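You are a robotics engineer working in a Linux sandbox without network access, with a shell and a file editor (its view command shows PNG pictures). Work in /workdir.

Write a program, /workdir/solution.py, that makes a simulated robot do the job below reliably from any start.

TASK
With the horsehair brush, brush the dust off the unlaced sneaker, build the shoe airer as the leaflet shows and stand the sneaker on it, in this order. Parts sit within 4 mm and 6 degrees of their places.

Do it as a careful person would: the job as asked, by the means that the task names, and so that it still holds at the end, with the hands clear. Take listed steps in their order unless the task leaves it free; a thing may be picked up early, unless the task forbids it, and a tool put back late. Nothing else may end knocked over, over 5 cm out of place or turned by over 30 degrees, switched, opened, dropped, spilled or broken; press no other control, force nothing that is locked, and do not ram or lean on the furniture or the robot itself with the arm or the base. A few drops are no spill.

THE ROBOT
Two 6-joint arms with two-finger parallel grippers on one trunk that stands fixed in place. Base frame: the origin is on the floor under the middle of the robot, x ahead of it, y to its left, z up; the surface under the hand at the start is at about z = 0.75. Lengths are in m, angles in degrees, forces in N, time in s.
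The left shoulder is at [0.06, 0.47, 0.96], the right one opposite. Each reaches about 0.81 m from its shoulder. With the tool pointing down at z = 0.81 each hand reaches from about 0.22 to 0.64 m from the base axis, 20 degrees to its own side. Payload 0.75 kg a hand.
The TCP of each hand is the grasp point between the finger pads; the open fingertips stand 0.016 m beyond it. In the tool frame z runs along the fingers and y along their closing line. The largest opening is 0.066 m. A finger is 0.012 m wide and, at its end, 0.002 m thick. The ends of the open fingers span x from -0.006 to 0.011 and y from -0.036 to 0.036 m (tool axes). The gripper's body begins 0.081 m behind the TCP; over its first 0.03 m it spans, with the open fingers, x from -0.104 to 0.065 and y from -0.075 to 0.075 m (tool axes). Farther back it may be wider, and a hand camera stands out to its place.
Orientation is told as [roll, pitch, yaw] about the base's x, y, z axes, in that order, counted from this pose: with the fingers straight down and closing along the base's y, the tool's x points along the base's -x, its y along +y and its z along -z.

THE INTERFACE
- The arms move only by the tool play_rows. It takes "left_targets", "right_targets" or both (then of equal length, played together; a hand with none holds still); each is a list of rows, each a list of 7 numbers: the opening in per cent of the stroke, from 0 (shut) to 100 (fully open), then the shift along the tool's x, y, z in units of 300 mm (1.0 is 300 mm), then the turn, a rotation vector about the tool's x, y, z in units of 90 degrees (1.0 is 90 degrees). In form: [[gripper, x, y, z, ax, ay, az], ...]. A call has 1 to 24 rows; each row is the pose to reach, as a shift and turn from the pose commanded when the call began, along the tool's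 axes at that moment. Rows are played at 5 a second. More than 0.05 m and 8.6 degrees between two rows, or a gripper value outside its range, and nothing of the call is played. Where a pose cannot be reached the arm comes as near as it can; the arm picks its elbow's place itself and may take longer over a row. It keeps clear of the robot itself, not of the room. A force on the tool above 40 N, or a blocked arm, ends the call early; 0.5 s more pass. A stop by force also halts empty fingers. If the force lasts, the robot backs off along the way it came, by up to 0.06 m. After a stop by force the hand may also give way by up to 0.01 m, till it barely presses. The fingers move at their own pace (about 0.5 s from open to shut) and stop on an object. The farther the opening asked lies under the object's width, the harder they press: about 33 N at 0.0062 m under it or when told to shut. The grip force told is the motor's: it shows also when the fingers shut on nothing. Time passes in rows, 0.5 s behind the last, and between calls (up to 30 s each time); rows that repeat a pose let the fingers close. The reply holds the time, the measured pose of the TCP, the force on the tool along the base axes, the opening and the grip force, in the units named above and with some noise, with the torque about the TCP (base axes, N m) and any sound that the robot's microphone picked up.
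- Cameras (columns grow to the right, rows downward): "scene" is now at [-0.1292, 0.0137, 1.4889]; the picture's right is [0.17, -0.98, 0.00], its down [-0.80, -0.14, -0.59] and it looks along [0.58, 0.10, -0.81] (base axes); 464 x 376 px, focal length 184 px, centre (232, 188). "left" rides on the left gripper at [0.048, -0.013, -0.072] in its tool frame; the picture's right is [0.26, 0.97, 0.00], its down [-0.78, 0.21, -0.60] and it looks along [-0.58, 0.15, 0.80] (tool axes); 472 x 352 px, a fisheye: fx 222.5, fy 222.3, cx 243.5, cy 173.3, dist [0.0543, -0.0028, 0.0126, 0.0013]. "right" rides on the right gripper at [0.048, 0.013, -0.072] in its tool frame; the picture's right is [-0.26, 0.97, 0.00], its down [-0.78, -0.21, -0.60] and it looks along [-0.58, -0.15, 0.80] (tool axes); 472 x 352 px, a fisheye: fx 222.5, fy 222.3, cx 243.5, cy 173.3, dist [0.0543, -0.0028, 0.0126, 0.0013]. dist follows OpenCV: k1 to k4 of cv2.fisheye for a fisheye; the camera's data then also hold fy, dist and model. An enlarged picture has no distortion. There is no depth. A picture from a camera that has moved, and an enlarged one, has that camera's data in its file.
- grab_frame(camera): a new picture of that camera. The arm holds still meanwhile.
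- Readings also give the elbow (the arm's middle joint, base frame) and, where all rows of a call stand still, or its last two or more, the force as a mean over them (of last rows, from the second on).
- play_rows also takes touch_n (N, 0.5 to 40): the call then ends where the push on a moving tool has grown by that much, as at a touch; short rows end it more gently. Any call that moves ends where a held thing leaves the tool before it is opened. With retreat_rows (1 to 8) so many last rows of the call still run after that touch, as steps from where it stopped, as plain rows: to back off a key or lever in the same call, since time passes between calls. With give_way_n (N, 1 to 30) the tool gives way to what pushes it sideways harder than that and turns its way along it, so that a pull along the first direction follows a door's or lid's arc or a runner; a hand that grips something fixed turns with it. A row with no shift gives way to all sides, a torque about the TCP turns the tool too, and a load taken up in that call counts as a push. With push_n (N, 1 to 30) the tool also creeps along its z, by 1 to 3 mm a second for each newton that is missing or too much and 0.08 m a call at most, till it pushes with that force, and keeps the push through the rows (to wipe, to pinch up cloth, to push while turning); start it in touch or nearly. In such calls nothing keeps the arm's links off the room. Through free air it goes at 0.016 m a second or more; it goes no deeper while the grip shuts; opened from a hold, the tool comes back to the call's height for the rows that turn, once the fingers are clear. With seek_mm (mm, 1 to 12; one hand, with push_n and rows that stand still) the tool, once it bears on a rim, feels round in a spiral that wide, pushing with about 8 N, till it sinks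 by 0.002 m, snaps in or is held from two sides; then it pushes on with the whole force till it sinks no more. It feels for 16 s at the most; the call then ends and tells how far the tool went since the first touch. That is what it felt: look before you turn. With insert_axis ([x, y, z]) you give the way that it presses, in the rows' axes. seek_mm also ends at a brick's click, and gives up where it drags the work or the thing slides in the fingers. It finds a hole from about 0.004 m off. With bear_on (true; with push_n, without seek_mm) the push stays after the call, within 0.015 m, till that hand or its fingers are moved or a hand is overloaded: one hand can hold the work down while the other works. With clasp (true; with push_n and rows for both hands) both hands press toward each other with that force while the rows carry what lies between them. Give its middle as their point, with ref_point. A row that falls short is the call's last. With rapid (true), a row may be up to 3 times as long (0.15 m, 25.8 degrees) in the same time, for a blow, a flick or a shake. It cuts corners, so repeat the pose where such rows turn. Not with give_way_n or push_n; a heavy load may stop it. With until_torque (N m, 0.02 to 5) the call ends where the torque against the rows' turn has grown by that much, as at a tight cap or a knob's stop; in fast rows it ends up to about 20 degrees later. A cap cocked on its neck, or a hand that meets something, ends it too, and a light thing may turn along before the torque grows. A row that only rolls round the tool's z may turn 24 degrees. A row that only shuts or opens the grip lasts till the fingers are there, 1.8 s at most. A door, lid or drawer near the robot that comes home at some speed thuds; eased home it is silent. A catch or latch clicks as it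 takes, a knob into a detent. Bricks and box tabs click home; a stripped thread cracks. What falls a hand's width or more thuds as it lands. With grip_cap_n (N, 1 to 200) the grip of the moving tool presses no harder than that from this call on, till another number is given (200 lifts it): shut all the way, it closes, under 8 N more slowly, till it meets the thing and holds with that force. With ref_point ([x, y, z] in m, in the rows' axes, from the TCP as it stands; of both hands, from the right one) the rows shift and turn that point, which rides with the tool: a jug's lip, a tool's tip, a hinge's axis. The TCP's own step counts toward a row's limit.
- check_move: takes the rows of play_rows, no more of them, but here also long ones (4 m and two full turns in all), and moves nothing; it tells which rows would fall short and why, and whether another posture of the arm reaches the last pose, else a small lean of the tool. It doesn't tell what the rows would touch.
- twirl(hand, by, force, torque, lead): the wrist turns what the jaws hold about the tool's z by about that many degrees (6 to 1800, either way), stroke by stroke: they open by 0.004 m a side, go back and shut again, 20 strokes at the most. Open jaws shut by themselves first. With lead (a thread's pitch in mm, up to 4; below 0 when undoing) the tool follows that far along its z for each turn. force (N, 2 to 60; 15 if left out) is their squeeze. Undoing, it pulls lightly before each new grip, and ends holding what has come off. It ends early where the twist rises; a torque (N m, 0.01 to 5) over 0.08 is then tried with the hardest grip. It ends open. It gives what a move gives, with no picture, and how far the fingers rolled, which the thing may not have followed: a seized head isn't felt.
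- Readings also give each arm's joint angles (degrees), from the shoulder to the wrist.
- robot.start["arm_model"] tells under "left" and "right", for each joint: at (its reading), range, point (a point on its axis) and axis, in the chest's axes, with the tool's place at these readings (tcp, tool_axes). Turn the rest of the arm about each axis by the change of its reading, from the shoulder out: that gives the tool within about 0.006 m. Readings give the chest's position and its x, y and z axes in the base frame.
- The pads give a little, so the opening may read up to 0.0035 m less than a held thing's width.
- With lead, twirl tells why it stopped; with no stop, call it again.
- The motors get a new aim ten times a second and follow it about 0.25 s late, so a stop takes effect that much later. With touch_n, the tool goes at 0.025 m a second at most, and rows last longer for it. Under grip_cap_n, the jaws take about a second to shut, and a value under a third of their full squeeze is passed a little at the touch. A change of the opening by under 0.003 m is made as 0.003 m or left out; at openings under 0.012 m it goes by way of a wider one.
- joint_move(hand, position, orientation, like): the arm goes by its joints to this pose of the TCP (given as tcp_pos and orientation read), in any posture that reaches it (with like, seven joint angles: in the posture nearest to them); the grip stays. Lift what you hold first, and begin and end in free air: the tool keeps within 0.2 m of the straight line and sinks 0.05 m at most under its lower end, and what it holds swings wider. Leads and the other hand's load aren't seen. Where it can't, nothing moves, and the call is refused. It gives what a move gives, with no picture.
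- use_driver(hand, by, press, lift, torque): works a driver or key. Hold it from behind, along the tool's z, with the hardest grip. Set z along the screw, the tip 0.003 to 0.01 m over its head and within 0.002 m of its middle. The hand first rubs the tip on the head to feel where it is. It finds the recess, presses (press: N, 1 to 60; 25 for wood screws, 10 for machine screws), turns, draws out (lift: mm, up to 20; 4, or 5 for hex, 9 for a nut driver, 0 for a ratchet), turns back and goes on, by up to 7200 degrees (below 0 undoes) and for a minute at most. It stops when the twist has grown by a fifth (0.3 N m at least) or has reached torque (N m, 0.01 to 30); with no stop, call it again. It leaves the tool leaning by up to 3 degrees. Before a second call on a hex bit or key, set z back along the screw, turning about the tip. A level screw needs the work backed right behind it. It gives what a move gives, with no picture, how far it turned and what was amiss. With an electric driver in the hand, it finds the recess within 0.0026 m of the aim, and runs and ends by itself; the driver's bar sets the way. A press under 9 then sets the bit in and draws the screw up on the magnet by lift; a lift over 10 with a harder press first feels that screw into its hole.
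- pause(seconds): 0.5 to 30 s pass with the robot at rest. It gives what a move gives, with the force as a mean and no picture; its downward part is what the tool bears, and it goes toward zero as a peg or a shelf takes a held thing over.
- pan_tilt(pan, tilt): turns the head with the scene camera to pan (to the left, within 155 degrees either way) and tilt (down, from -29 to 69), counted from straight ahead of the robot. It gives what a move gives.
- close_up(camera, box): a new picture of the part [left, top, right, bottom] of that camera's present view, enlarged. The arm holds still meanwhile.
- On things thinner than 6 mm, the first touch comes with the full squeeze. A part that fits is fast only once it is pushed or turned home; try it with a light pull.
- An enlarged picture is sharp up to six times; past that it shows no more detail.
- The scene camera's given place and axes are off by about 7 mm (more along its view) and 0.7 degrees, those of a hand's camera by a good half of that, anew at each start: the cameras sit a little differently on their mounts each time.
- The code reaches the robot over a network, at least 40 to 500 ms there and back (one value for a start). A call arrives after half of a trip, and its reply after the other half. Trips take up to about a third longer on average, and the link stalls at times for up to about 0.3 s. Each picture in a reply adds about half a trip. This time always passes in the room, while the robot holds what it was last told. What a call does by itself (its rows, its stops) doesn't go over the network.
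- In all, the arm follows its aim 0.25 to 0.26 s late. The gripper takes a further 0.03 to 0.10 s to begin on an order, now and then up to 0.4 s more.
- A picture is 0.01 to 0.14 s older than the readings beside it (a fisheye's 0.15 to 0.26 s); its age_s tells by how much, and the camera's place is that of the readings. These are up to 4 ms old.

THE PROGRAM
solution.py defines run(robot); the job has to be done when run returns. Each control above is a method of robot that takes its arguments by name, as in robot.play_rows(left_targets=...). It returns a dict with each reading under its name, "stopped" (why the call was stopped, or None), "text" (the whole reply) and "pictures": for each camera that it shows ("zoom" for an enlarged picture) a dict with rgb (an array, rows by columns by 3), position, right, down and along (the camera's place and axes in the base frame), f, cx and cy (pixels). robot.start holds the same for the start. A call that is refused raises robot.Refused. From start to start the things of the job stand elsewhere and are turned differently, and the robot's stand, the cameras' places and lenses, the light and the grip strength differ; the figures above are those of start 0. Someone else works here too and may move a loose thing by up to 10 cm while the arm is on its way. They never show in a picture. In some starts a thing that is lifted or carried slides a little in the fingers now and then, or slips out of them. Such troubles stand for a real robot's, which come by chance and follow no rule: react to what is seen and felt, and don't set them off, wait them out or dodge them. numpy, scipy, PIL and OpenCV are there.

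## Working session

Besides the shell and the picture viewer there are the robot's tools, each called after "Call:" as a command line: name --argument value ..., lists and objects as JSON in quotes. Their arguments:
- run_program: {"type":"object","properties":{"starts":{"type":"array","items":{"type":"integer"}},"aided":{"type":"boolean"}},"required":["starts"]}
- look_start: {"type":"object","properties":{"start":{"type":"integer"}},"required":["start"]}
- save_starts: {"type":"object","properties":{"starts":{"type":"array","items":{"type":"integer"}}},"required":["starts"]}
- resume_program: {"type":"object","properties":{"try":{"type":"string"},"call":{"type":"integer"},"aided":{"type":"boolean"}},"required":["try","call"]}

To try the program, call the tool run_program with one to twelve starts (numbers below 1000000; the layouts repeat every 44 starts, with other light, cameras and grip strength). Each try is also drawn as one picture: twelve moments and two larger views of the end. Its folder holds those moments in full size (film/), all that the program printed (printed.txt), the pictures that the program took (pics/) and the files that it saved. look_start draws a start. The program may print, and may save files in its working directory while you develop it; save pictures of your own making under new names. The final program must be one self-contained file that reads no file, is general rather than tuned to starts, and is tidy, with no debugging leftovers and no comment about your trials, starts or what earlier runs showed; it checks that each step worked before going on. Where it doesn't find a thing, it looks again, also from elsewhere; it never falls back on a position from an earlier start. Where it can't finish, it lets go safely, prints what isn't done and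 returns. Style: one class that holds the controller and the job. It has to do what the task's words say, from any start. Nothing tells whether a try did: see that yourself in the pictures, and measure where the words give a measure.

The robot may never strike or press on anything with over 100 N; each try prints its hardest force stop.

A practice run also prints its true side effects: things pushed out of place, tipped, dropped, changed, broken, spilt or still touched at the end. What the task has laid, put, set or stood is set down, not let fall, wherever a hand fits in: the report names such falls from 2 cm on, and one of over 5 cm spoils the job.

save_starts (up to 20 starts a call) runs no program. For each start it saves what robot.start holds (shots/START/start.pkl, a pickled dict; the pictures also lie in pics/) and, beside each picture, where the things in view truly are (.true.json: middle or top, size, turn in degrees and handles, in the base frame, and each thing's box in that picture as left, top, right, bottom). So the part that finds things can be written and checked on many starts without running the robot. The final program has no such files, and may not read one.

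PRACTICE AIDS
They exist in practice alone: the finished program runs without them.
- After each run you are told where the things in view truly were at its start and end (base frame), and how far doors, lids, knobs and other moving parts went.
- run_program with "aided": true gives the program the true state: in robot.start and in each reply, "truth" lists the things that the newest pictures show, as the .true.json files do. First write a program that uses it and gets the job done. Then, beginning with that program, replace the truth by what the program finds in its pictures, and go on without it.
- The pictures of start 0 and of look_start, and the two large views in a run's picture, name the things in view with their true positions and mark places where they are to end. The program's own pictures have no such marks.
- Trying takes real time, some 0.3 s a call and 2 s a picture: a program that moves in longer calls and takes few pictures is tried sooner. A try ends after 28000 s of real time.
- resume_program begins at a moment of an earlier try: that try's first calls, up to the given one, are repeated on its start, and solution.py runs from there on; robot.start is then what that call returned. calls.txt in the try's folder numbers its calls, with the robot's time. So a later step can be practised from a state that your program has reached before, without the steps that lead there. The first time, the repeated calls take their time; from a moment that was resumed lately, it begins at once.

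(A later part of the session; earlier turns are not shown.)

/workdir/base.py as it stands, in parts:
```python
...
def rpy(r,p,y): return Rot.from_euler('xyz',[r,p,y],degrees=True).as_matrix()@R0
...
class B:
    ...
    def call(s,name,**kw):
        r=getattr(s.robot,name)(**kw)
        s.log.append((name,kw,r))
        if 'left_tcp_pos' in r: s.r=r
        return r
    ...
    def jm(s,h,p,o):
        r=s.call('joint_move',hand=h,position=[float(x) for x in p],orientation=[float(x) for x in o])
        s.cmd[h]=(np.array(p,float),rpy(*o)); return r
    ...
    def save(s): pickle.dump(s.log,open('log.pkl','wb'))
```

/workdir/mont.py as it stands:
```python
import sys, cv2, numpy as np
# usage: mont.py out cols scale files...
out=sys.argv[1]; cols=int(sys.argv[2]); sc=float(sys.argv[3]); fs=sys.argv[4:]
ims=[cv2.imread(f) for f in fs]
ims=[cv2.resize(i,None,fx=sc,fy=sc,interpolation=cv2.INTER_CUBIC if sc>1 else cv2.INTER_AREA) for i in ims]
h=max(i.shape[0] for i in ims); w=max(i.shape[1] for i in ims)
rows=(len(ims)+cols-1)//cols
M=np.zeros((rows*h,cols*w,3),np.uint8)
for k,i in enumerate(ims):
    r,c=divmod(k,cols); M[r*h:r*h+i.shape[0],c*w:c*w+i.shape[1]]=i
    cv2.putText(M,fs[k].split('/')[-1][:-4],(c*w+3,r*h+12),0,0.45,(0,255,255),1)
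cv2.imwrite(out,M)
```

Call:
run_program --starts '[0,4,8,12,17]' --aided true

```text
start 0: the program ran to its end; ended at 8 s after 11 calls; force stops 0; side effects: none; picture: runs/006_start0/film.png
truly, at the start (base frame, m): horsehair brush middle [0.508, -0.012, 0.771], turned -95.0 degrees; unlaced sneaker middle [0.512, 0.236, 0.814], turned -89.0 degrees; notched airer side middle [0.265, 0.36, 0.794], turned -90.0 degrees; notched airer side middle [0.365, 0.36, 0.794], turned -90.0 degrees; heel stop middle [0.392, -0.296, 0.777], turned -89.0 degrees; airer slat middle [0.315, -0.257, 0.763], turned -90.0 degrees; airer slat middle [0.416, -0.153, 0.763], turned 174.0 degrees; airer slat middle [0.303, -0.199, 0.763], turned -75.0 degrees; airer slat middle [0.315, -0.128, 0.763], turned -90.0 degrees; airer slat middle [0.315, -0.085, 0.763], turned -90.0 degrees; airer foot middle [0.315, 0.085, 0.765], turned -90.0 degrees; airer parts board middle [0.315, 0.085, 0.759], turned -90.0 degrees; shoe stacker middle [0.591, -0.195, 0.824], turned -92.0 degrees; laced sneaker middle [0.582, -0.193, 0.805], turned 6.0 degrees; tin lid middle [0.53, -0.385, 0.767], turned -80.0 degrees; small spray bottle trigger middle [0.475, -0.515, 0.93], turned to -0.0 degrees (shut 0.0, open 20.0)
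truly, at the end (base frame, m): horsehair brush middle [0.508, -0.012, 0.771], turned -95.0 degrees; unlaced sneaker middle [0.512, 0.236, 0.814], turned -89.0 degrees; notched airer side middle [0.265, 0.36, 0.794], turned -90.0 degrees; notched airer side middle [0.365, 0.36, 0.794], turned -90.0 degrees; heel stop middle [0.392, -0.296, 0.777], turned -89.0 degrees; airer slat middle [0.315, -0.257, 0.763], turned -90.0 degrees; airer slat middle [0.416, -0.153, 0.763], turned 174.0 degrees; airer slat middle [0.303, -0.199, 0.763], turned -75.0 degrees; airer slat middle [0.315, -0.128, 0.763], turned -90.0 degrees; airer slat middle [0.315, -0.085, 0.763], turned -90.0 degrees; leaflet middle [0.31, -0.54, 0.883], turned -90.0 degrees; small spray bottle middle [0.505, -0.51, 0.862], turned 10.0 degrees; shoe dryer switch middle [0.599, -0.685, 0.845], turned to -8.0 degrees (shut -8.0, open 8.0); tin lid middle [0.53, -0.385, 0.767], turned -80.0 degrees; polish tin middle [0.53, -0.385, 0.759], turned -80.0 degrees
truly, parts that move: small spray bottle trigger turns from 0 (shut) to 20 (open) degrees: -0 at the start, -0 to -0 on the way, -0 at the end; shoe dryer switch turns from -8 (shut) to 8 (open) degrees: -8 at the start, -8 to -8 on the way, -8 at the end

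start 4: the program ran to its end; ended at 9 s after 11 calls; force stops 0; side effects: none; picture: runs/006_start4/film.png
truly, at the start (base frame, m): horsehair brush middle [0.496, -0.023, 0.771], turned -79.0 degrees; unlaced sneaker middle [0.571, 0.218, 0.814], turned 58.0 degrees; notched airer side middle [0.265, 0.36, 0.794], turned -90.0 degrees; notched airer side middle [0.365, 0.36, 0.794], turned -90.0 degrees; heel stop middle [0.315, -0.3, 0.777], turned -90.0 degrees; airer slat middle [0.315, -0.257, 0.763], turned -90.0 degrees; airer slat middle [0.315, -0.214, 0.763], turned -90.0 degrees; airer slat middle [0.315, -0.171, 0.763], turned -90.0 degrees; airer slat middle [0.315, -0.128, 0.763], turned -90.0 degrees; airer slat middle [0.359, -0.089, 0.763], turned -83.0 degrees; airer foot middle [0.315, 0.085, 0.765], turned -90.0 degrees; airer parts board middle [0.315, 0.085, 0.759], turned -90.0 degrees; shoe stacker middle [0.591, -0.195, 0.824], turned -92.0 degrees; laced sneaker middle [0.582, -0.193, 0.805], turned 6.0 degrees; tin lid middle [0.53, -0.385, 0.767], turned -80.0 degrees; small spray bottle trigger middle [0.475, -0.515, 0.93], turned to -0.0 degrees (shut 0.0, open 20.0)
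truly, at the end (base frame, m): horsehair brush middle [0.496, -0.023, 0.771], turned -79.0 degrees; unlaced sneaker middle [0.571, 0.218, 0.814], turned 58.0 degrees; notched airer side middle [0.265, 0.36, 0.794], turned -90.0 degrees; notched airer side middle [0.365, 0.36, 0.794], turned -90.0 degrees; heel stop middle [0.315, -0.3, 0.777], turned -90.0 degrees; airer slat middle [0.315, -0.257, 0.763], turned -90.0 degrees; airer slat middle [0.315, -0.214, 0.763], turned -90.0 degrees; airer slat middle [0.315, -0.171, 0.763], turned -90.0 degrees; airer slat middle [0.315, -0.128, 0.763], turned -90.0 degrees; airer slat middle [0.359, -0.089, 0.763], turned -83.0 degrees; small spray bottle trigger middle [0.475, -0.515, 0.93], turned to -0.0 degrees (shut 0.0, open 20.0); leaflet middle [0.31, -0.54, 0.883], turned -90.0 degrees; small spray bottle middle [0.505, -0.51, 0.862], turned 10.0 degrees; shoe dryer switch middle [0.599, -0.685, 0.845], turned to -8.0 degrees (shut -8.0, open 8.0); tin lid middle [0.53, -0.385, 0.767], turned -80.0 degrees
truly, parts that move: small spray bottle trigger turns from 0 (shut) to 20 (open) degrees: -0 at the start, -0 to -0 on the way, -0 at the end; shoe dryer switch turns from -8 (shut) to 8 (open) degrees: -8 at the start, -8 to -8 on the way, -8 at the end

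start 8: the program ran to its end; ended at 9 s after 11 calls; force stops 0; side effects: none; picture: runs/006_start8/film.png
truly, at the start (base frame, m): horsehair brush middle [0.496, -0.069, 0.771], turned -103.0 degrees; unlaced sneaker middle [0.579, 0.115, 0.814], turned 0.0 degrees; notched airer side middle [0.265, 0.31, 0.794], turned -90.0 degrees; notched airer side middle [0.365, 0.31, 0.794], turned -90.0 degrees; heel stop middle [0.315, -0.35, 0.777], turned -90.0 degrees; airer slat middle [0.315, -0.307, 0.763], turned -90.0 degrees; airer slat middle [0.315, -0.264, 0.763], turned -90.0 degrees; airer slat middle [0.315, -0.221, 0.763], turned -90.0 degrees; airer slat middle [0.315, -0.178, 0.763], turned -90.0 degrees; airer slat middle [0.315, -0.135, 0.763], turned -90.0 degrees; airer foot middle [0.315, 0.035, 0.765], turned -90.0 degrees; airer parts board middle [0.315, 0.035, 0.759], turned -90.0 degrees; shoe stacker middle [0.591, -0.245, 0.824], turned -92.0 degrees; laced sneaker middle [0.582, -0.243, 0.805], turned 6.0 degrees; small spray bottle trigger middle [0.475, -0.565, 0.93], turned to -0.0 degrees (shut 0.0, open 20.0); tin lid middle [0.53, -0.435, 0.767], turned -80.0 degrees
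truly, at the end (base frame, m): horsehair brush middle [0.496, -0.069, 0.771], turned -103.0 degrees; unlaced sneaker middle [0.579, 0.115, 0.814], turned 0.0 degrees; notched airer side middle [0.265, 0.31, 0.794], turned -90.0 degrees; notched airer side middle [0.365, 0.31, 0.794], turned -90.0 degrees; heel stop middle [0.315, -0.35, 0.777], turned -90.0 degrees; airer slat middle [0.315, -0.307, 0.763], turned -90.0 degrees; airer slat middle [0.315, -0.264, 0.763], turned -90.0 degrees; airer slat middle [0.315, -0.221, 0.763], turned -90.0 degrees; airer slat middle [0.315, -0.178, 0.763], turned -90.0 degrees; airer slat middle [0.315, -0.135, 0.763], turned -90.0 degrees; small spray bottle trigger middle [0.475, -0.565, 0.93], turned to -0.0 degrees (shut 0.0, open 20.0); leaflet middle [0.31, -0.59, 0.883], turned -90.0 degrees; small spray bottle middle [0.505, -0.56, 0.862], turned 10.0 degrees; tin lid middle [0.53, -0.435, 0.767], turned -80.0 degrees; shoe dryer switch middle [0.599, -0.735, 0.845], turned to -8.0 degrees (shut -8.0, open 8.0)
truly, parts that move: small spray bottle trigger turns from 0 (shut) to 20 (open) degrees: -0 at the start, -0 to -0 on the way, -0 at the end; shoe dryer switch turns from -8 (shut) to 8 (open) degrees: -8 at the start, -8 to -8 on the way, -8 at the end

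start 12: the program ran to its end; ended at 8 s after 11 calls; force stops 0; side effects: none; picture: runs/006_start12/film.png
truly, at the start (base frame, m): horsehair brush middle [0.505, 0.12, 0.771], turned -106.0 degrees; unlaced sneaker middle [0.533, 0.345, 0.814], turned 97.0 degrees; notched airer side middle [0.265, 0.46, 0.794], turned -90.0 degrees; notched airer side middle [0.365, 0.46, 0.794], turned -90.0 degrees; heel stop middle [0.315, -0.2, 0.777], turned -90.0 degrees; airer slat middle [0.315, -0.157, 0.763], turned -90.0 degrees; airer slat middle [0.315, -0.114, 0.763], turned -90.0 degrees; airer slat middle [0.315, -0.071, 0.763], turned -90.0 degrees; airer slat middle [0.315, -0.028, 0.763], turned -90.0 degrees; airer slat middle [0.315, 0.015, 0.763], turned -90.0 degrees; airer foot middle [0.315, 0.185, 0.765], turned -90.0 degrees; airer parts board middle [0.315, 0.185, 0.759], turned -90.0 degrees; shoe stacker middle [0.591, -0.095, 0.824], turned -92.0 degrees; laced sneaker middle [0.582, -0.093, 0.805], turned 6.0 degrees; small spray bottle trigger middle [0.475, -0.415, 0.93], turned to -0.0 degrees (shut 0.0, open 20.0)
truly, at the end (base frame, m): horsehair brush middle [0.505, 0.12, 0.771], turned -106.0 degrees; unlaced sneaker middle [0.533, 0.345, 0.814], turned 97.0 degrees; notched airer side middle [0.265, 0.46, 0.794], turned -90.0 degrees; notched airer side middle [0.365, 0.46, 0.794], turned -90.0 degrees; heel stop middle [0.315, -0.2, 0.777], turned -90.0 degrees; airer slat middle [0.315, -0.157, 0.763], turned -90.0 degrees; airer slat middle [0.315, -0.114, 0.763], turned -90.0 degrees; airer slat middle [0.315, -0.071, 0.763], turned -90.0 degrees; airer slat middle [0.315, -0.028, 0.763], turned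 -90.0 degrees; airer slat middle [0.315, 0.015, 0.763], turned -90.0 degrees; small spray bottle trigger middle [0.475, -0.415, 0.93], turned to -0.0 degrees (shut 0.0, open 20.0); leaflet middle [0.31, -0.44, 0.883], turned -90.0 degrees; small spray bottle middle [0.505, -0.41, 0.862], turned 10.0 degrees; shoe dryer switch middle [0.599, -0.585, 0.845], turned to -8.0 degrees (shut -8.0, open 8.0)
truly, parts that move: small spray bottle trigger turns from 0 (shut) to 20 (open) degrees: -0 at the start, -0 to -0 on the way, -0 at the end; shoe dryer switch turns from -8 (shut) to 8 (open) degrees: -8 at the start, -8 to -8 on the way, -8 at the end

start 17: the program ran to its end; ended at 9 s after 11 calls; force stops 0; side effects: none; picture: runs/006_start17/film.png
truly, at the start (base frame, m): horsehair brush middle [0.587, -0.017, 0.771], turned -86.0 degrees; unlaced sneaker middle [0.651, 0.27, 0.814], turned 89.0 degrees; notched airer side middle [0.365, 0.36, 0.794], turned -90.0 degrees; notched airer side middle [0.465, 0.36, 0.794], turned -90.0 degrees; heel stop middle [0.415, -0.3, 0.777], turned -90.0 degrees; airer slat middle [0.415, -0.257, 0.763], turned -90.0 degrees; airer slat middle [0.415, -0.214, 0.763], turned -90.0 degrees; airer slat middle [0.415, -0.171, 0.763], turned -90.0 degrees; airer slat middle [0.415, -0.128, 0.763], turned -90.0 degrees; airer slat middle [0.415, -0.085, 0.763], turned -90.0 degrees; airer foot middle [0.415, 0.085, 0.765], turned -90.0 degrees; airer parts board middle [0.415, 0.085, 0.759], turned -90.0 degrees; shoe stacker middle [0.691, -0.195, 0.824], turned -92.0 degrees; laced sneaker middle [0.682, -0.193, 0.805], turned 6.0 degrees; leaflet middle [0.41, -0.54, 0.883], turned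 -90.0 degrees
truly, at the end (base frame, m): horsehair brush middle [0.587, -0.017, 0.771], turned -86.0 degrees; unlaced sneaker middle [0.651, 0.27, 0.814], turned 89.0 degrees; notched airer side middle [0.365, 0.36, 0.794], turned -90.0 degrees; notched airer side middle [0.465, 0.36, 0.794], turned -90.0 degrees; heel stop middle [0.415, -0.3, 0.777], turned -90.0 degrees; airer slat middle [0.415, -0.257, 0.763], turned -90.0 degrees; airer slat middle [0.415, -0.214, 0.763], turned -90.0 degrees; airer slat middle [0.415, -0.171, 0.763], turned -90.0 degrees; airer slat middle [0.415, -0.128, 0.763], turned -90.0 degrees; airer slat middle [0.415, -0.085, 0.763], turned -90.0 degrees; leaflet middle [0.41, -0.54, 0.883], turned -90.0 degrees; small spray bottle middle [0.605, -0.51, 0.862], turned 10.0 degrees
```

```bash
cd /workdir
ls runs/006_start0/pics/*.png | tr '\n' ' '; python3 mont.py tmp/a.png 3 1.0 runs/006_start{0,4,8,12,17}/pics/006_zoom.png runs/006_start0/pics/009_zoom.png runs/006_start{4,8,12}/pics/010_zoom.png
```

```text
runs/006_start0/pics/000_left.png runs/006_start0/pics/000_right.png runs/006_start0/pics/000_scene.png runs/006_start0/pics/006_scene.png runs/006_start0/pics/007_zoom.png runs/006_start0/pics/008_zoom.png runs/006_start0/pics/009_zoom.png runs/006_start0/pics/010_zoom.png runs/006_start0/pics/011_zoom.png runs/006_start0/pics/012_zoom.png [ WARN:0@0.023] global loadsave.cpp:275 findDecoder imread_('runs/006_start0/pics/006_zoom.png'): can't open/read file: check file path/integrity
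[ WARN:0@0.023] global loadsave.cpp:275 findDecoder imread_('runs/006_start4/pics/006_zoom.png'): can't open/read file: check file path/integrity
[ WARN:0@0.023] global loadsave.cpp:275 findDecoder imread_('runs/006_start8/pics/006_zoom.png'): can't open/read file: check file path/integrity
[ WARN:0@0.023] global loadsave.cpp:275 findDecoder imread_('runs/006_start12/pics/006_zoom.png'): can't open/read file: check file path/integrity
[ WARN:0@0.023] global loadsave.cpp:275 findDecoder imread_('runs/006_start17/pics/006_zoom.png'): can't open/read file: check file path/integrity
Traceback (most recent call last):
  File "/workdir/mont.py", line 5, in <module>
    ims=[cv2.resize(i,None,fx=sc,fy=sc,interpolation=cv2.INTER_CUBIC if sc>1 else cv2.INTER_AREA) for i in ims]
         ~~~~~~~~~~^^^^^^^^^^^^^^^^^^^^^^^^^^^^^^^^^^^^^^^^^^^^^^^^^^^^^^^^^^^^^^^^^^^^^^^^^^^^^^
cv2.error: OpenCV(4.12.0) /io/opencv/modules/imgproc/src/resize.cpp:4208: error: (-215:Assertion failed) !ssize.empty() in function 'resize'
```

View /workdir/tmp/a.png

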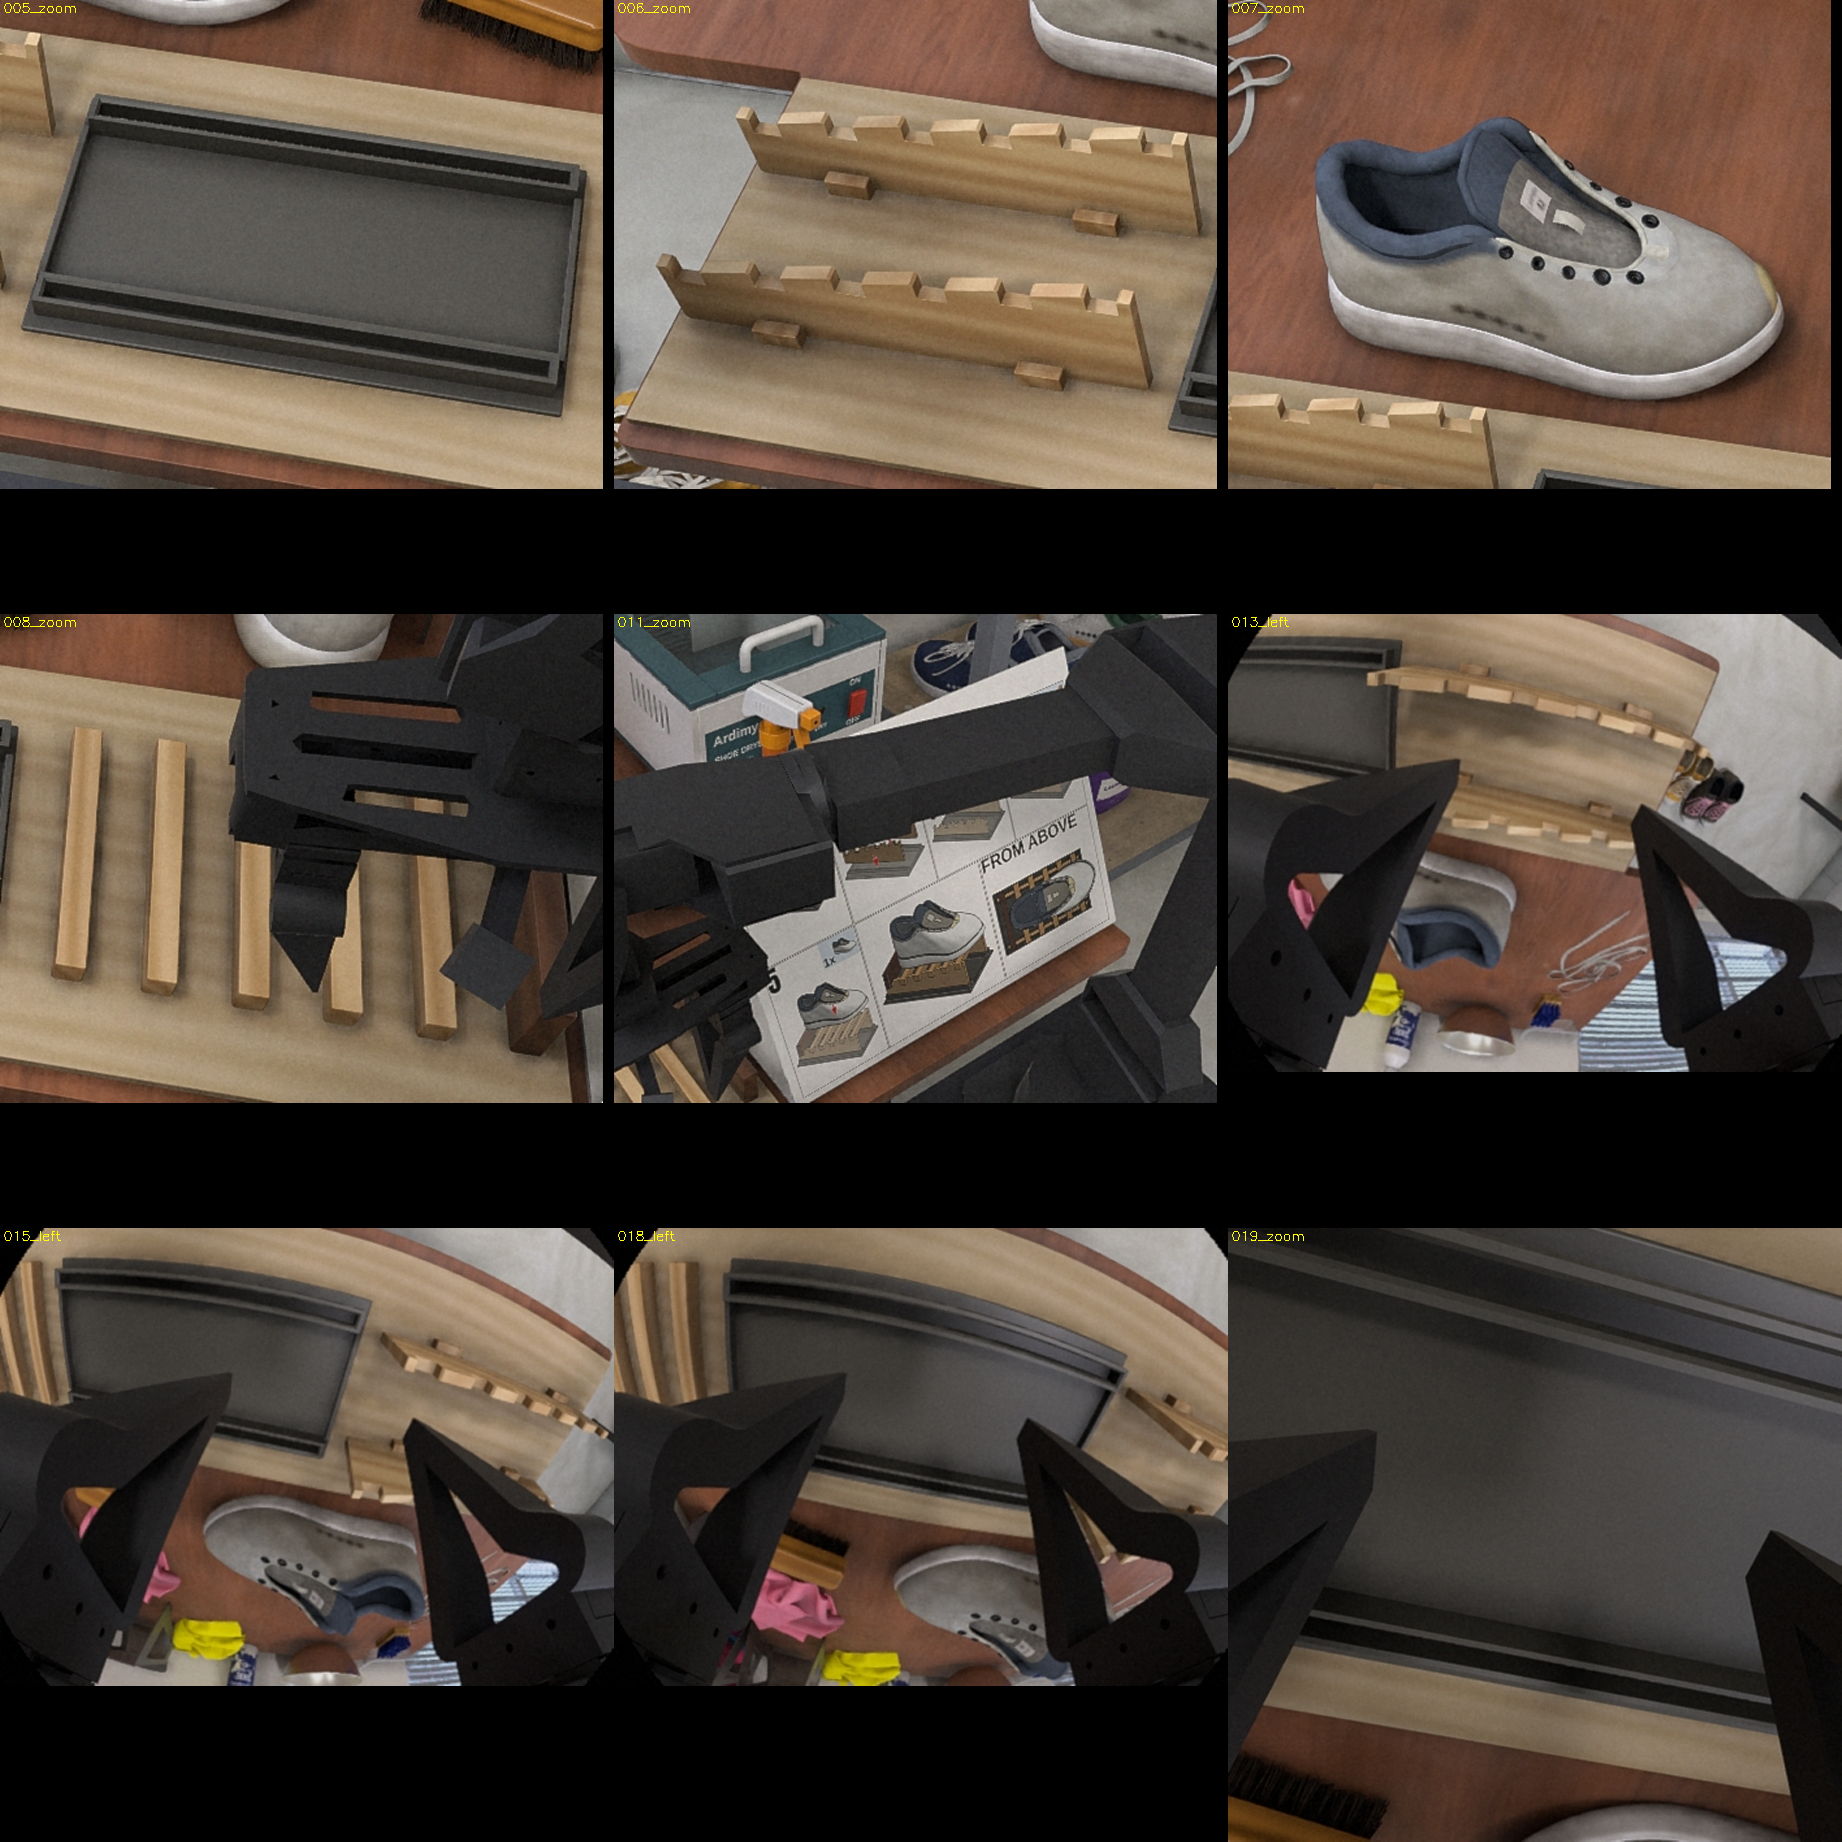

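```bash
cd /workdir; sed -i 's/^ims=\[cv2.imread/import os\nif os.path.exists(out): os.remove(out)\nims=[cv2.imread/' mont.py; python3 mont.py tmp/a.png 3 1.0 runs/006_start{0,4,8,12,17}/pics/007_zoom.png runs/006_start0/pics/010_zoom.png runs/006_start{4,8,12}/pics/011_zoom.png
```

```text
(no output)
```

View /workdir/tmp/a.png

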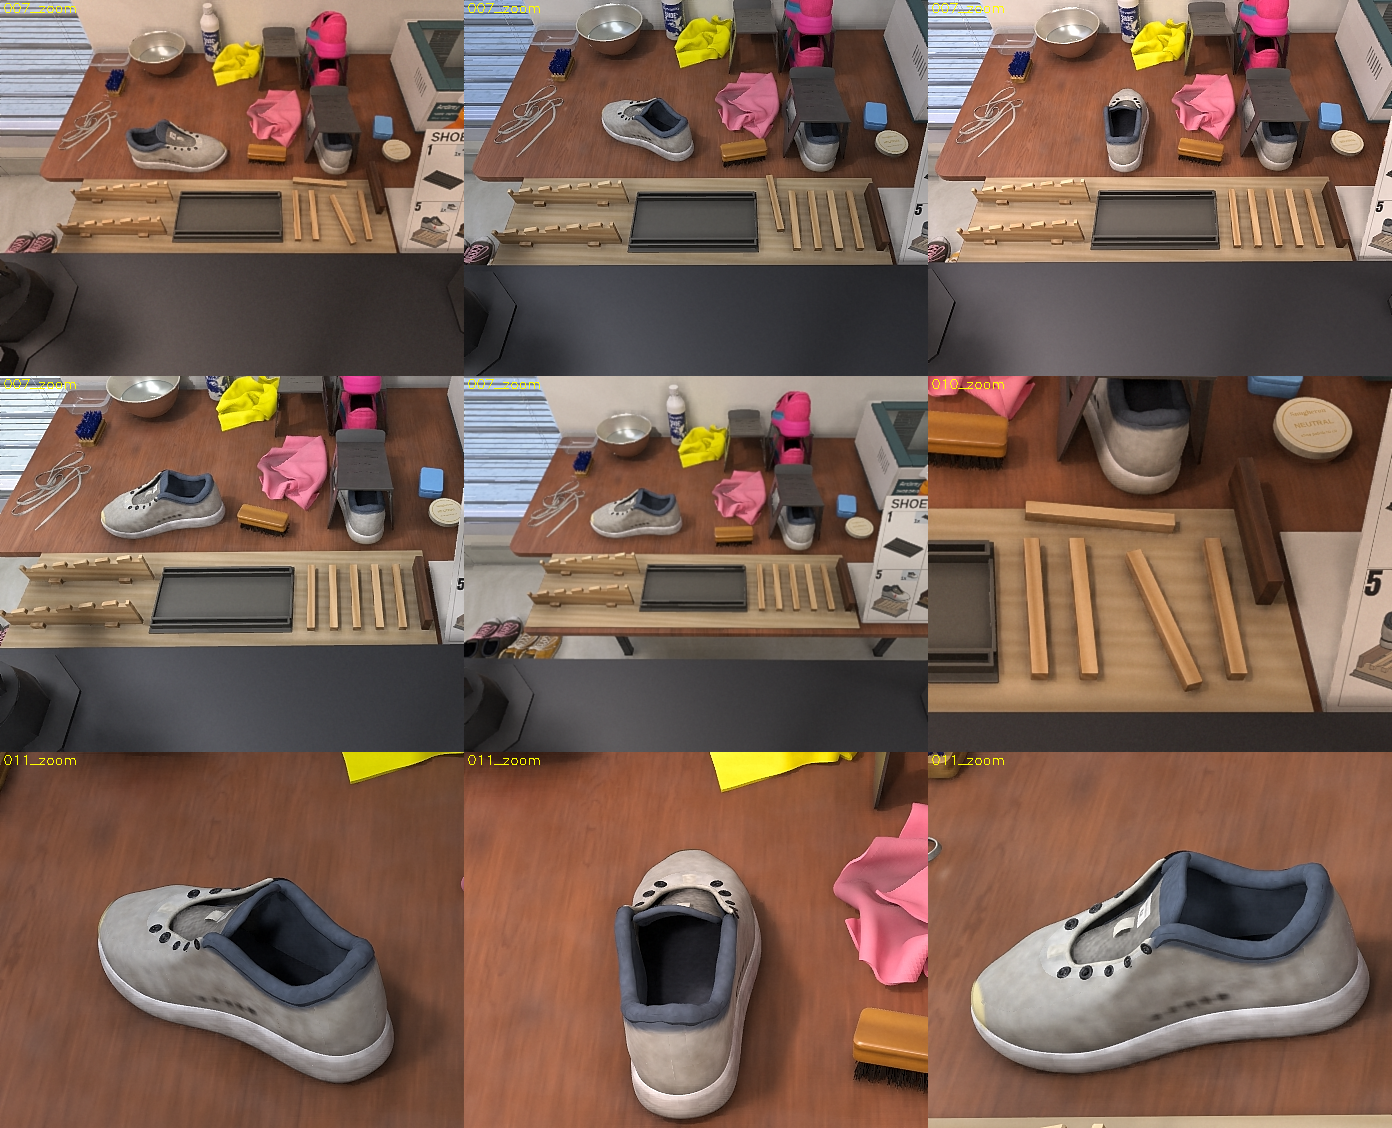

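```bash
cd /workdir; cat > v0.py <<'E'
import numpy as np, cv2, pickle
from scipy.spatial.transform import Rotation as Rot
from scipy.optimize import least_squares
from scipy import ndimage as ndi
def cam_of(p): return dict(p=np.array(p['position'],float),R=np.array([p['right'],p['down'],p['along']]).T,f=p['f'],cx=p['cx'],cy=p['cy'],dist=p.get('dist'),rgb=p['rgb'])
def proj(c,P,d=np.zeros(6)):
    R=Rot.from_rotvec(d[3:]).as_matrix()@c['R']; X=(np.asarray(P)-c['p']-d[:3])@R
    if c['dist'] is None: return X[...,:2]/X[...,2:]*c['f']+[c['cx']-.5,c['cy']-.5]
    r=np.hypot(X[...,0],X[...,1]); t=np.arctan2(r,X[...,2]); k=c['dist']
    td=t*(1+k[0]*t**2+k[1]*t**4+k[2]*t**6+k[3]*t**8)
    return X[...,:2]*(td/r*c['f'])[...,None]+[c['cx']-.5,c['cy']-.5]
def pics(run): 
    L=pickle.load(open(f'runs/{run}/log.pkl','rb'))
    return L,[(i,k,cam_of(p)) for i,(n,kw,r) in enumerate(L) for k,p in r['pictures'].items()]
def crop(c,box,s,out,lines=None,gamma=0.6):
    x0,y0,x1,y1=box; im=(255*(c['rgb'][y0:y1,x0:x1,::-1]/255.)**gamma).astype(np.uint8)
    im=cv2.resize(im,None,fx=s,fy=s,interpolation=cv2.INTER_CUBIC)
    for x in range(-(-x0//10)*10,x1,10): cv2.line(im,(int((x-x0+.5)*s),0),(int((x-x0+.5)*s),6),(0,0,255)); cv2.putText(im,str(x),(int((x-x0)*s)-8,18),0,.35,(0,0,255))
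    for y in range(-(-y0//10)*10,y1,10): cv2.line(im,(0,int((y-y0+.5)*s)),(6,int((y-y0+.5)*s)),(0,0,255)); cv2.putText(im,str(y),(8,int((y-y0+.5)*s)+4),0,.35,(0,0,255))
    return im
E
python3 - <<'E'
from v0 import *
L,P=pics('006_start12')
print([(i,k,round(c['f'])) for i,k,c in P])
c=P[5][2]; d=P[6][2]
a=crop(c,(30,80,130,290),4,None); b=crop(c,(364,80,464,290),4,None); e=crop(d,(0,90,200,300),4,None,gamma=1)
cv2.imwrite('tmp/a.png',np.hstack([a,b,e]))
E
```

```text
[(0, 'scene', 238), (0, 'right', 222), (0, 'left', 222), (5, 'scene', 238), (6, 'zoom', 441), (7, 'zoom', 1414), (8, 'zoom', 1414), (9, 'zoom', 1226), (10, 'zoom', 1414), (11, 'zoom', 1414)]
```

View /workdir/tmp/a.png

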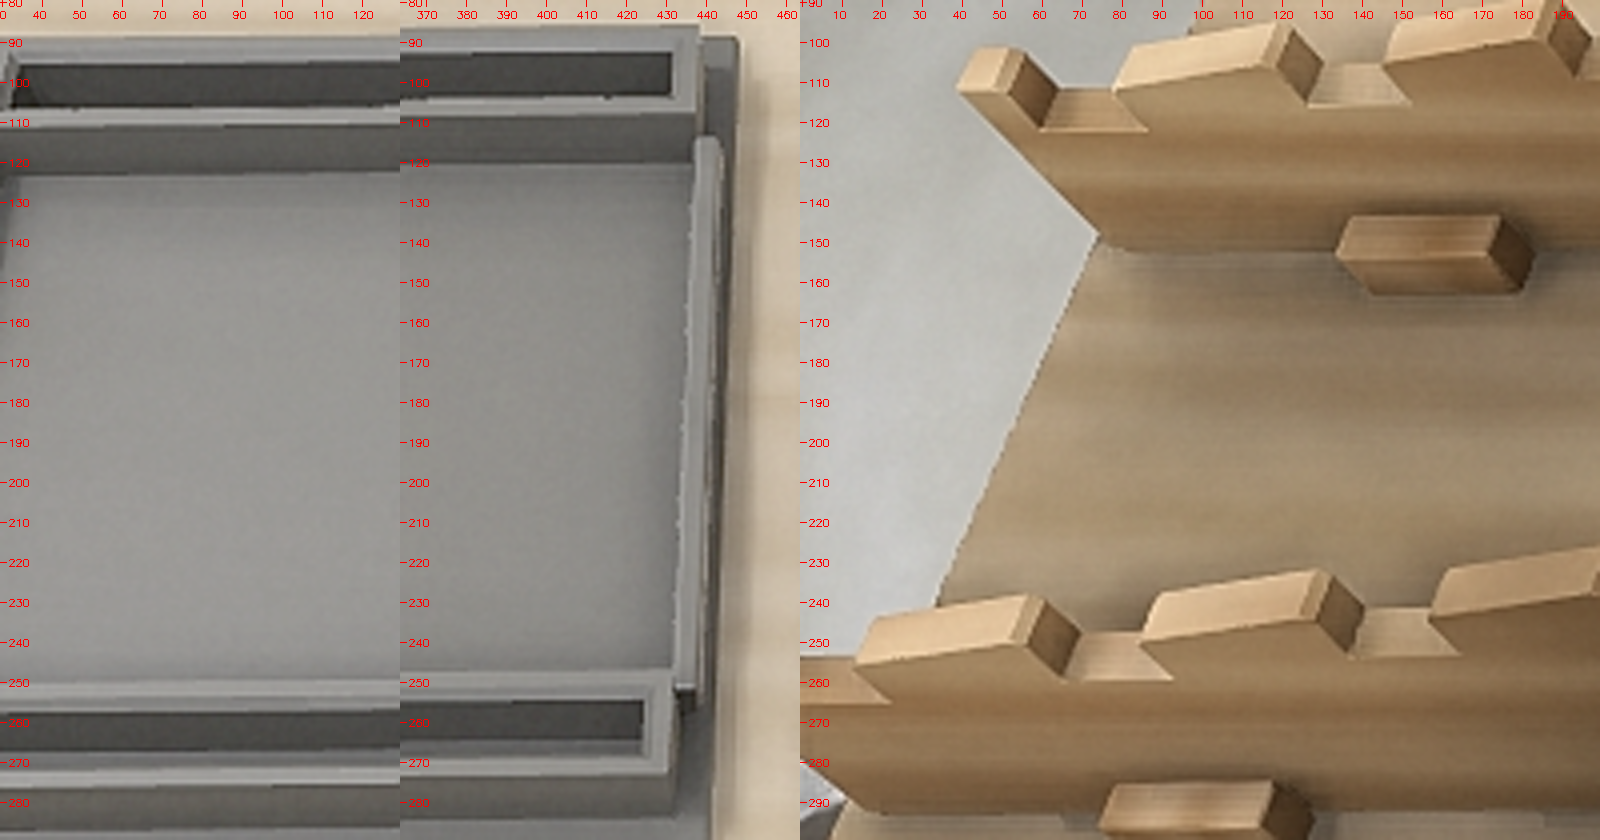

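```bash
cd /workdir; cat > exp.py <<'E'
def run(robot):
    b=B(robot)
    try: go(b)
    finally: b.save()
def go(b):
    f=np.array(b.T['airer foot'][0]['centre']); f[2]=0.756
    b.go('right',b.cmd['right'][0]*[1,1,0]+[0,0,1.13])
    b.jm('right',[0.33,-0.55,1.13],[0,0,-40])
    def shot(p,o,box=None,g=None):
        b.go('left',f+p,rpy(*o),g=g,hold=1)
        b.call('grab_frame',camera='left')
        if box: b.call('close_up',camera='left',box=box)
    shot([0,0.05,0.2],[0,0,0])
    shot([-0.05,0.125,0.07],[0,0,0],[230,60,350,180])
    shot([-0.05,0.10,0.07],[0,0,90],[230,60,350,180])
    shot([-0.05,0.05,0.12],[0,0,90],[230,60,350,180])
    shot([-0.05,0.2,0.15],[0,0,0])
    shot([-0.06,0.22,0.12],[0,-30,0],[180,60,380,260])
    shot([-0.06,0.34,0.12],[0,-30,0],[180,60,380,260])
    shot([-0.04,0.28,0.16],[0,-10,0],g=50)
    shot([-0.04,0.28,0.16],[0,10,0],g=22)
    shot([-0.04,0.28,0.16],[0,20,0],g=0)
    rng=np.random.default_rng(0)
    for i in range(24):
        shot([rng.uniform(-.08,.05),rng.uniform(-.1,.2),rng.uniform(.12,.2)],[rng.uniform(-20,5),rng.uniform(-20,15),rng.choice([0,-90,90,0])+rng.uniform(-10,10)],g=100)
    s=np.array(b.T['unlaced sneaker'][0]['centre'])-f; s[2]=0
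    for d,o in [([-.1,0,.22],[0,0,0]),([0,0,.22],[0,20,0]),([0,.1,.22],[0,0,-90]),([0,.2,.17],[-20,0,-90]),([0,-.1,.22],[0,0,90]),([0,-.2,.17],[0,0,90]),([-.12,-.1,.16],[0,-20,30]),([-.12,0,.16],[0,-25,0]),([0.0,-.08,.22],[0,0,130])]:
        shot(s+d,o)
E
cat base.py exp.py > solution.py
```

```text
(no output)
```

Call:
run_program --starts '[11]' --aided true

```text
start 11: the program ran to its end; ended at 173 s after 96 calls; force stops 0; side effects: none; picture: runs/007_start11/film.png
truly, at the start (base frame, m): horsehair brush middle [0.485, 0.055, 0.771], turned -88.0 degrees; unlaced sneaker middle [0.511, 0.273, 0.814], turned -89.0 degrees; notched airer side middle [0.265, 0.46, 0.794], turned -90.0 degrees; notched airer side middle [0.365, 0.46, 0.794], turned -90.0 degrees; heel stop middle [0.315, -0.2, 0.777], turned -90.0 degrees; airer slat middle [0.315, -0.157, 0.763], turned -90.0 degrees; airer slat middle [0.315, -0.114, 0.763], turned -90.0 degrees; airer slat middle [0.315, -0.071, 0.763], turned -90.0 degrees; airer slat middle [0.315, -0.028, 0.763], turned -90.0 degrees; airer slat middle [0.315, 0.015, 0.763], turned -90.0 degrees; airer foot middle [0.315, 0.185, 0.765], turned -90.0 degrees; airer parts board middle [0.315, 0.185, 0.759], turned -90.0 degrees; shoe stacker middle [0.591, -0.095, 0.824], turned -92.0 degrees; laced sneaker middle [0.582, -0.093, 0.805], turned 6.0 degrees; small spray bottle trigger middle [0.475, -0.415, 0.93], turned to -0.0 degrees (shut 0.0, open 20.0); leaflet middle [0.31, -0.44, 0.883], turned -90.0 degrees
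truly, at the end (base frame, m): horsehair brush middle [0.485, 0.055, 0.771], turned -88.0 degrees; unlaced sneaker middle [0.511, 0.273, 0.814], turned -89.0 degrees; notched airer side middle [0.268, 0.462, 0.794], turned -90.0 degrees; notched airer side middle [0.365, 0.46, 0.794], turned -90.0 degrees; heel stop middle [0.315, -0.2, 0.777], turned -90.0 degrees; airer slat middle [0.315, -0.157, 0.763], turned -90.0 degrees; airer slat middle [0.315, -0.114, 0.763], turned -90.0 degrees; airer slat middle [0.315, -0.071, 0.763], turned -90.0 degrees; airer slat middle [0.315, -0.028, 0.763], turned -90.0 degrees; airer slat middle [0.315, 0.015, 0.763], turned -90.0 degrees; small spray bottle trigger middle [0.475, -0.415, 0.93], turned to -0.0 degrees (shut 0.0, open 20.0); airer foot middle [0.315, 0.185, 0.765], turned -90.0 degrees; airer parts board middle [0.315, 0.185, 0.759], turned -90.0 degrees; leaflet middle [0.31, -0.44, 0.883], turned -90.0 degrees; microfibre cloth middle [0.67, 0.053, 0.762], its own corners [[0.602, -0.001, 0.757], [0.682, 0.115, 0.768], [0.786, 0.076, 0.752], [0.646, 0.141, 0.768]], 44% lying open; shoe stacker middle [0.591, -0.095, 0.824], turned -92.0 degrees
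truly, parts that move: small spray bottle trigger turns from 0 (shut) to 20 (open) degrees: -0 at the start, -0 to -0 on the way, -0 at the end; shoe dryer switch turns from -8 (shut) to 8 (open) degrees: -8 at the start, -8 to -8 on the way, -8 at the end
```

```bash
cd /workdir; python3 - <<'E'
from v0 import *
L,P=pics('007_start11')
print([(j,i,k[0]) for j,(i,k,c) in enumerate(P)][:22])
ims=[]
for j in (5,7,12,14,15,16,17,48):
    c=P[j][2]; im=(255*(c['rgb'][:,:,::-1]/255.)**.6).astype(np.uint8); o=np.zeros((472,472,3),np.uint8); o[:im.shape[0]]=im; ims.append(o)
cv2.imwrite('tmp/a.png',np.vstack([np.hstack(ims[:4]),np.hstack(ims[4:])[:352]]))
E
```

```text
[(0, 0, 's'), (1, 0, 'r'), (2, 0, 'l'), (3, 4, 'l'), (4, 6, 'l'), (5, 7, 'z'), (6, 9, 'l'), (7, 10, 'z'), (8, 12, 'l'), (9, 13, 'z'), (10, 15, 'l'), (11, 17, 'l'), (12, 18, 'z'), (13, 20, 'l'), (14, 21, 'z'), (15, 23, 'l'), (16, 25, 'l'), (17, 27, 'l'), (18, 29, 'l'), (19, 31, 'l'), (20, 33, 'l'), (21, 35, 'l')]
```

View /workdir/tmp/a.png

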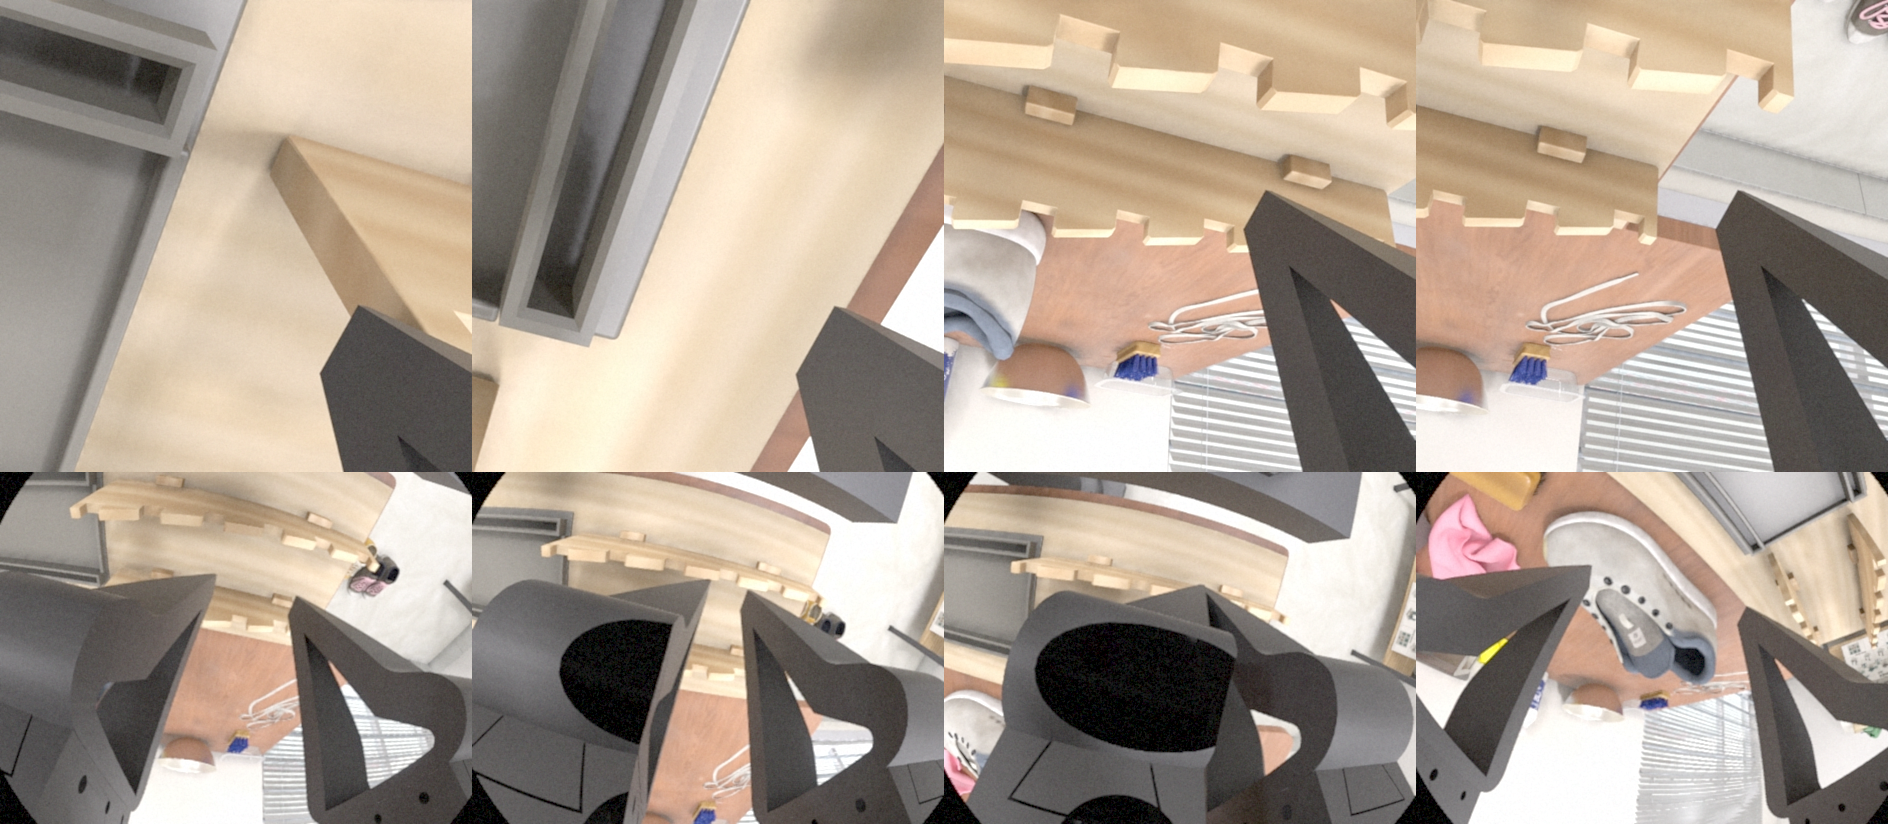

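```bash
cd /workdir
python3 - <<'E'
from v0 import *
L,P=pics('007_start11')
print([L[P[j][0]-1][2]['left_gripper_width'] for j in (10,15,16,17)])
ims=[crop(P[j][2],(20,80,460,352),2,None,gamma=.55) for j in (10,15,16,17)]
for im in ims:
    im[:20,:]=0
    for x in range(20,460,20): cv2.putText(im,str(x),((x-20)*2-8,12),0,.35,(0,255,255))
    for x in range(20,460,20):
        for y in range(80,352,20): cv2.circle(im,((x-20)*2+1,(y-80)*2+1),1,(0,255,0),-1)
cv2.imwrite('tmp/a.png',np.vstack([np.hstack(ims[:2]),np.hstack(ims[2:])]))
E
```

```text
[0.066, 0.033, 0.015, 0.0]
```

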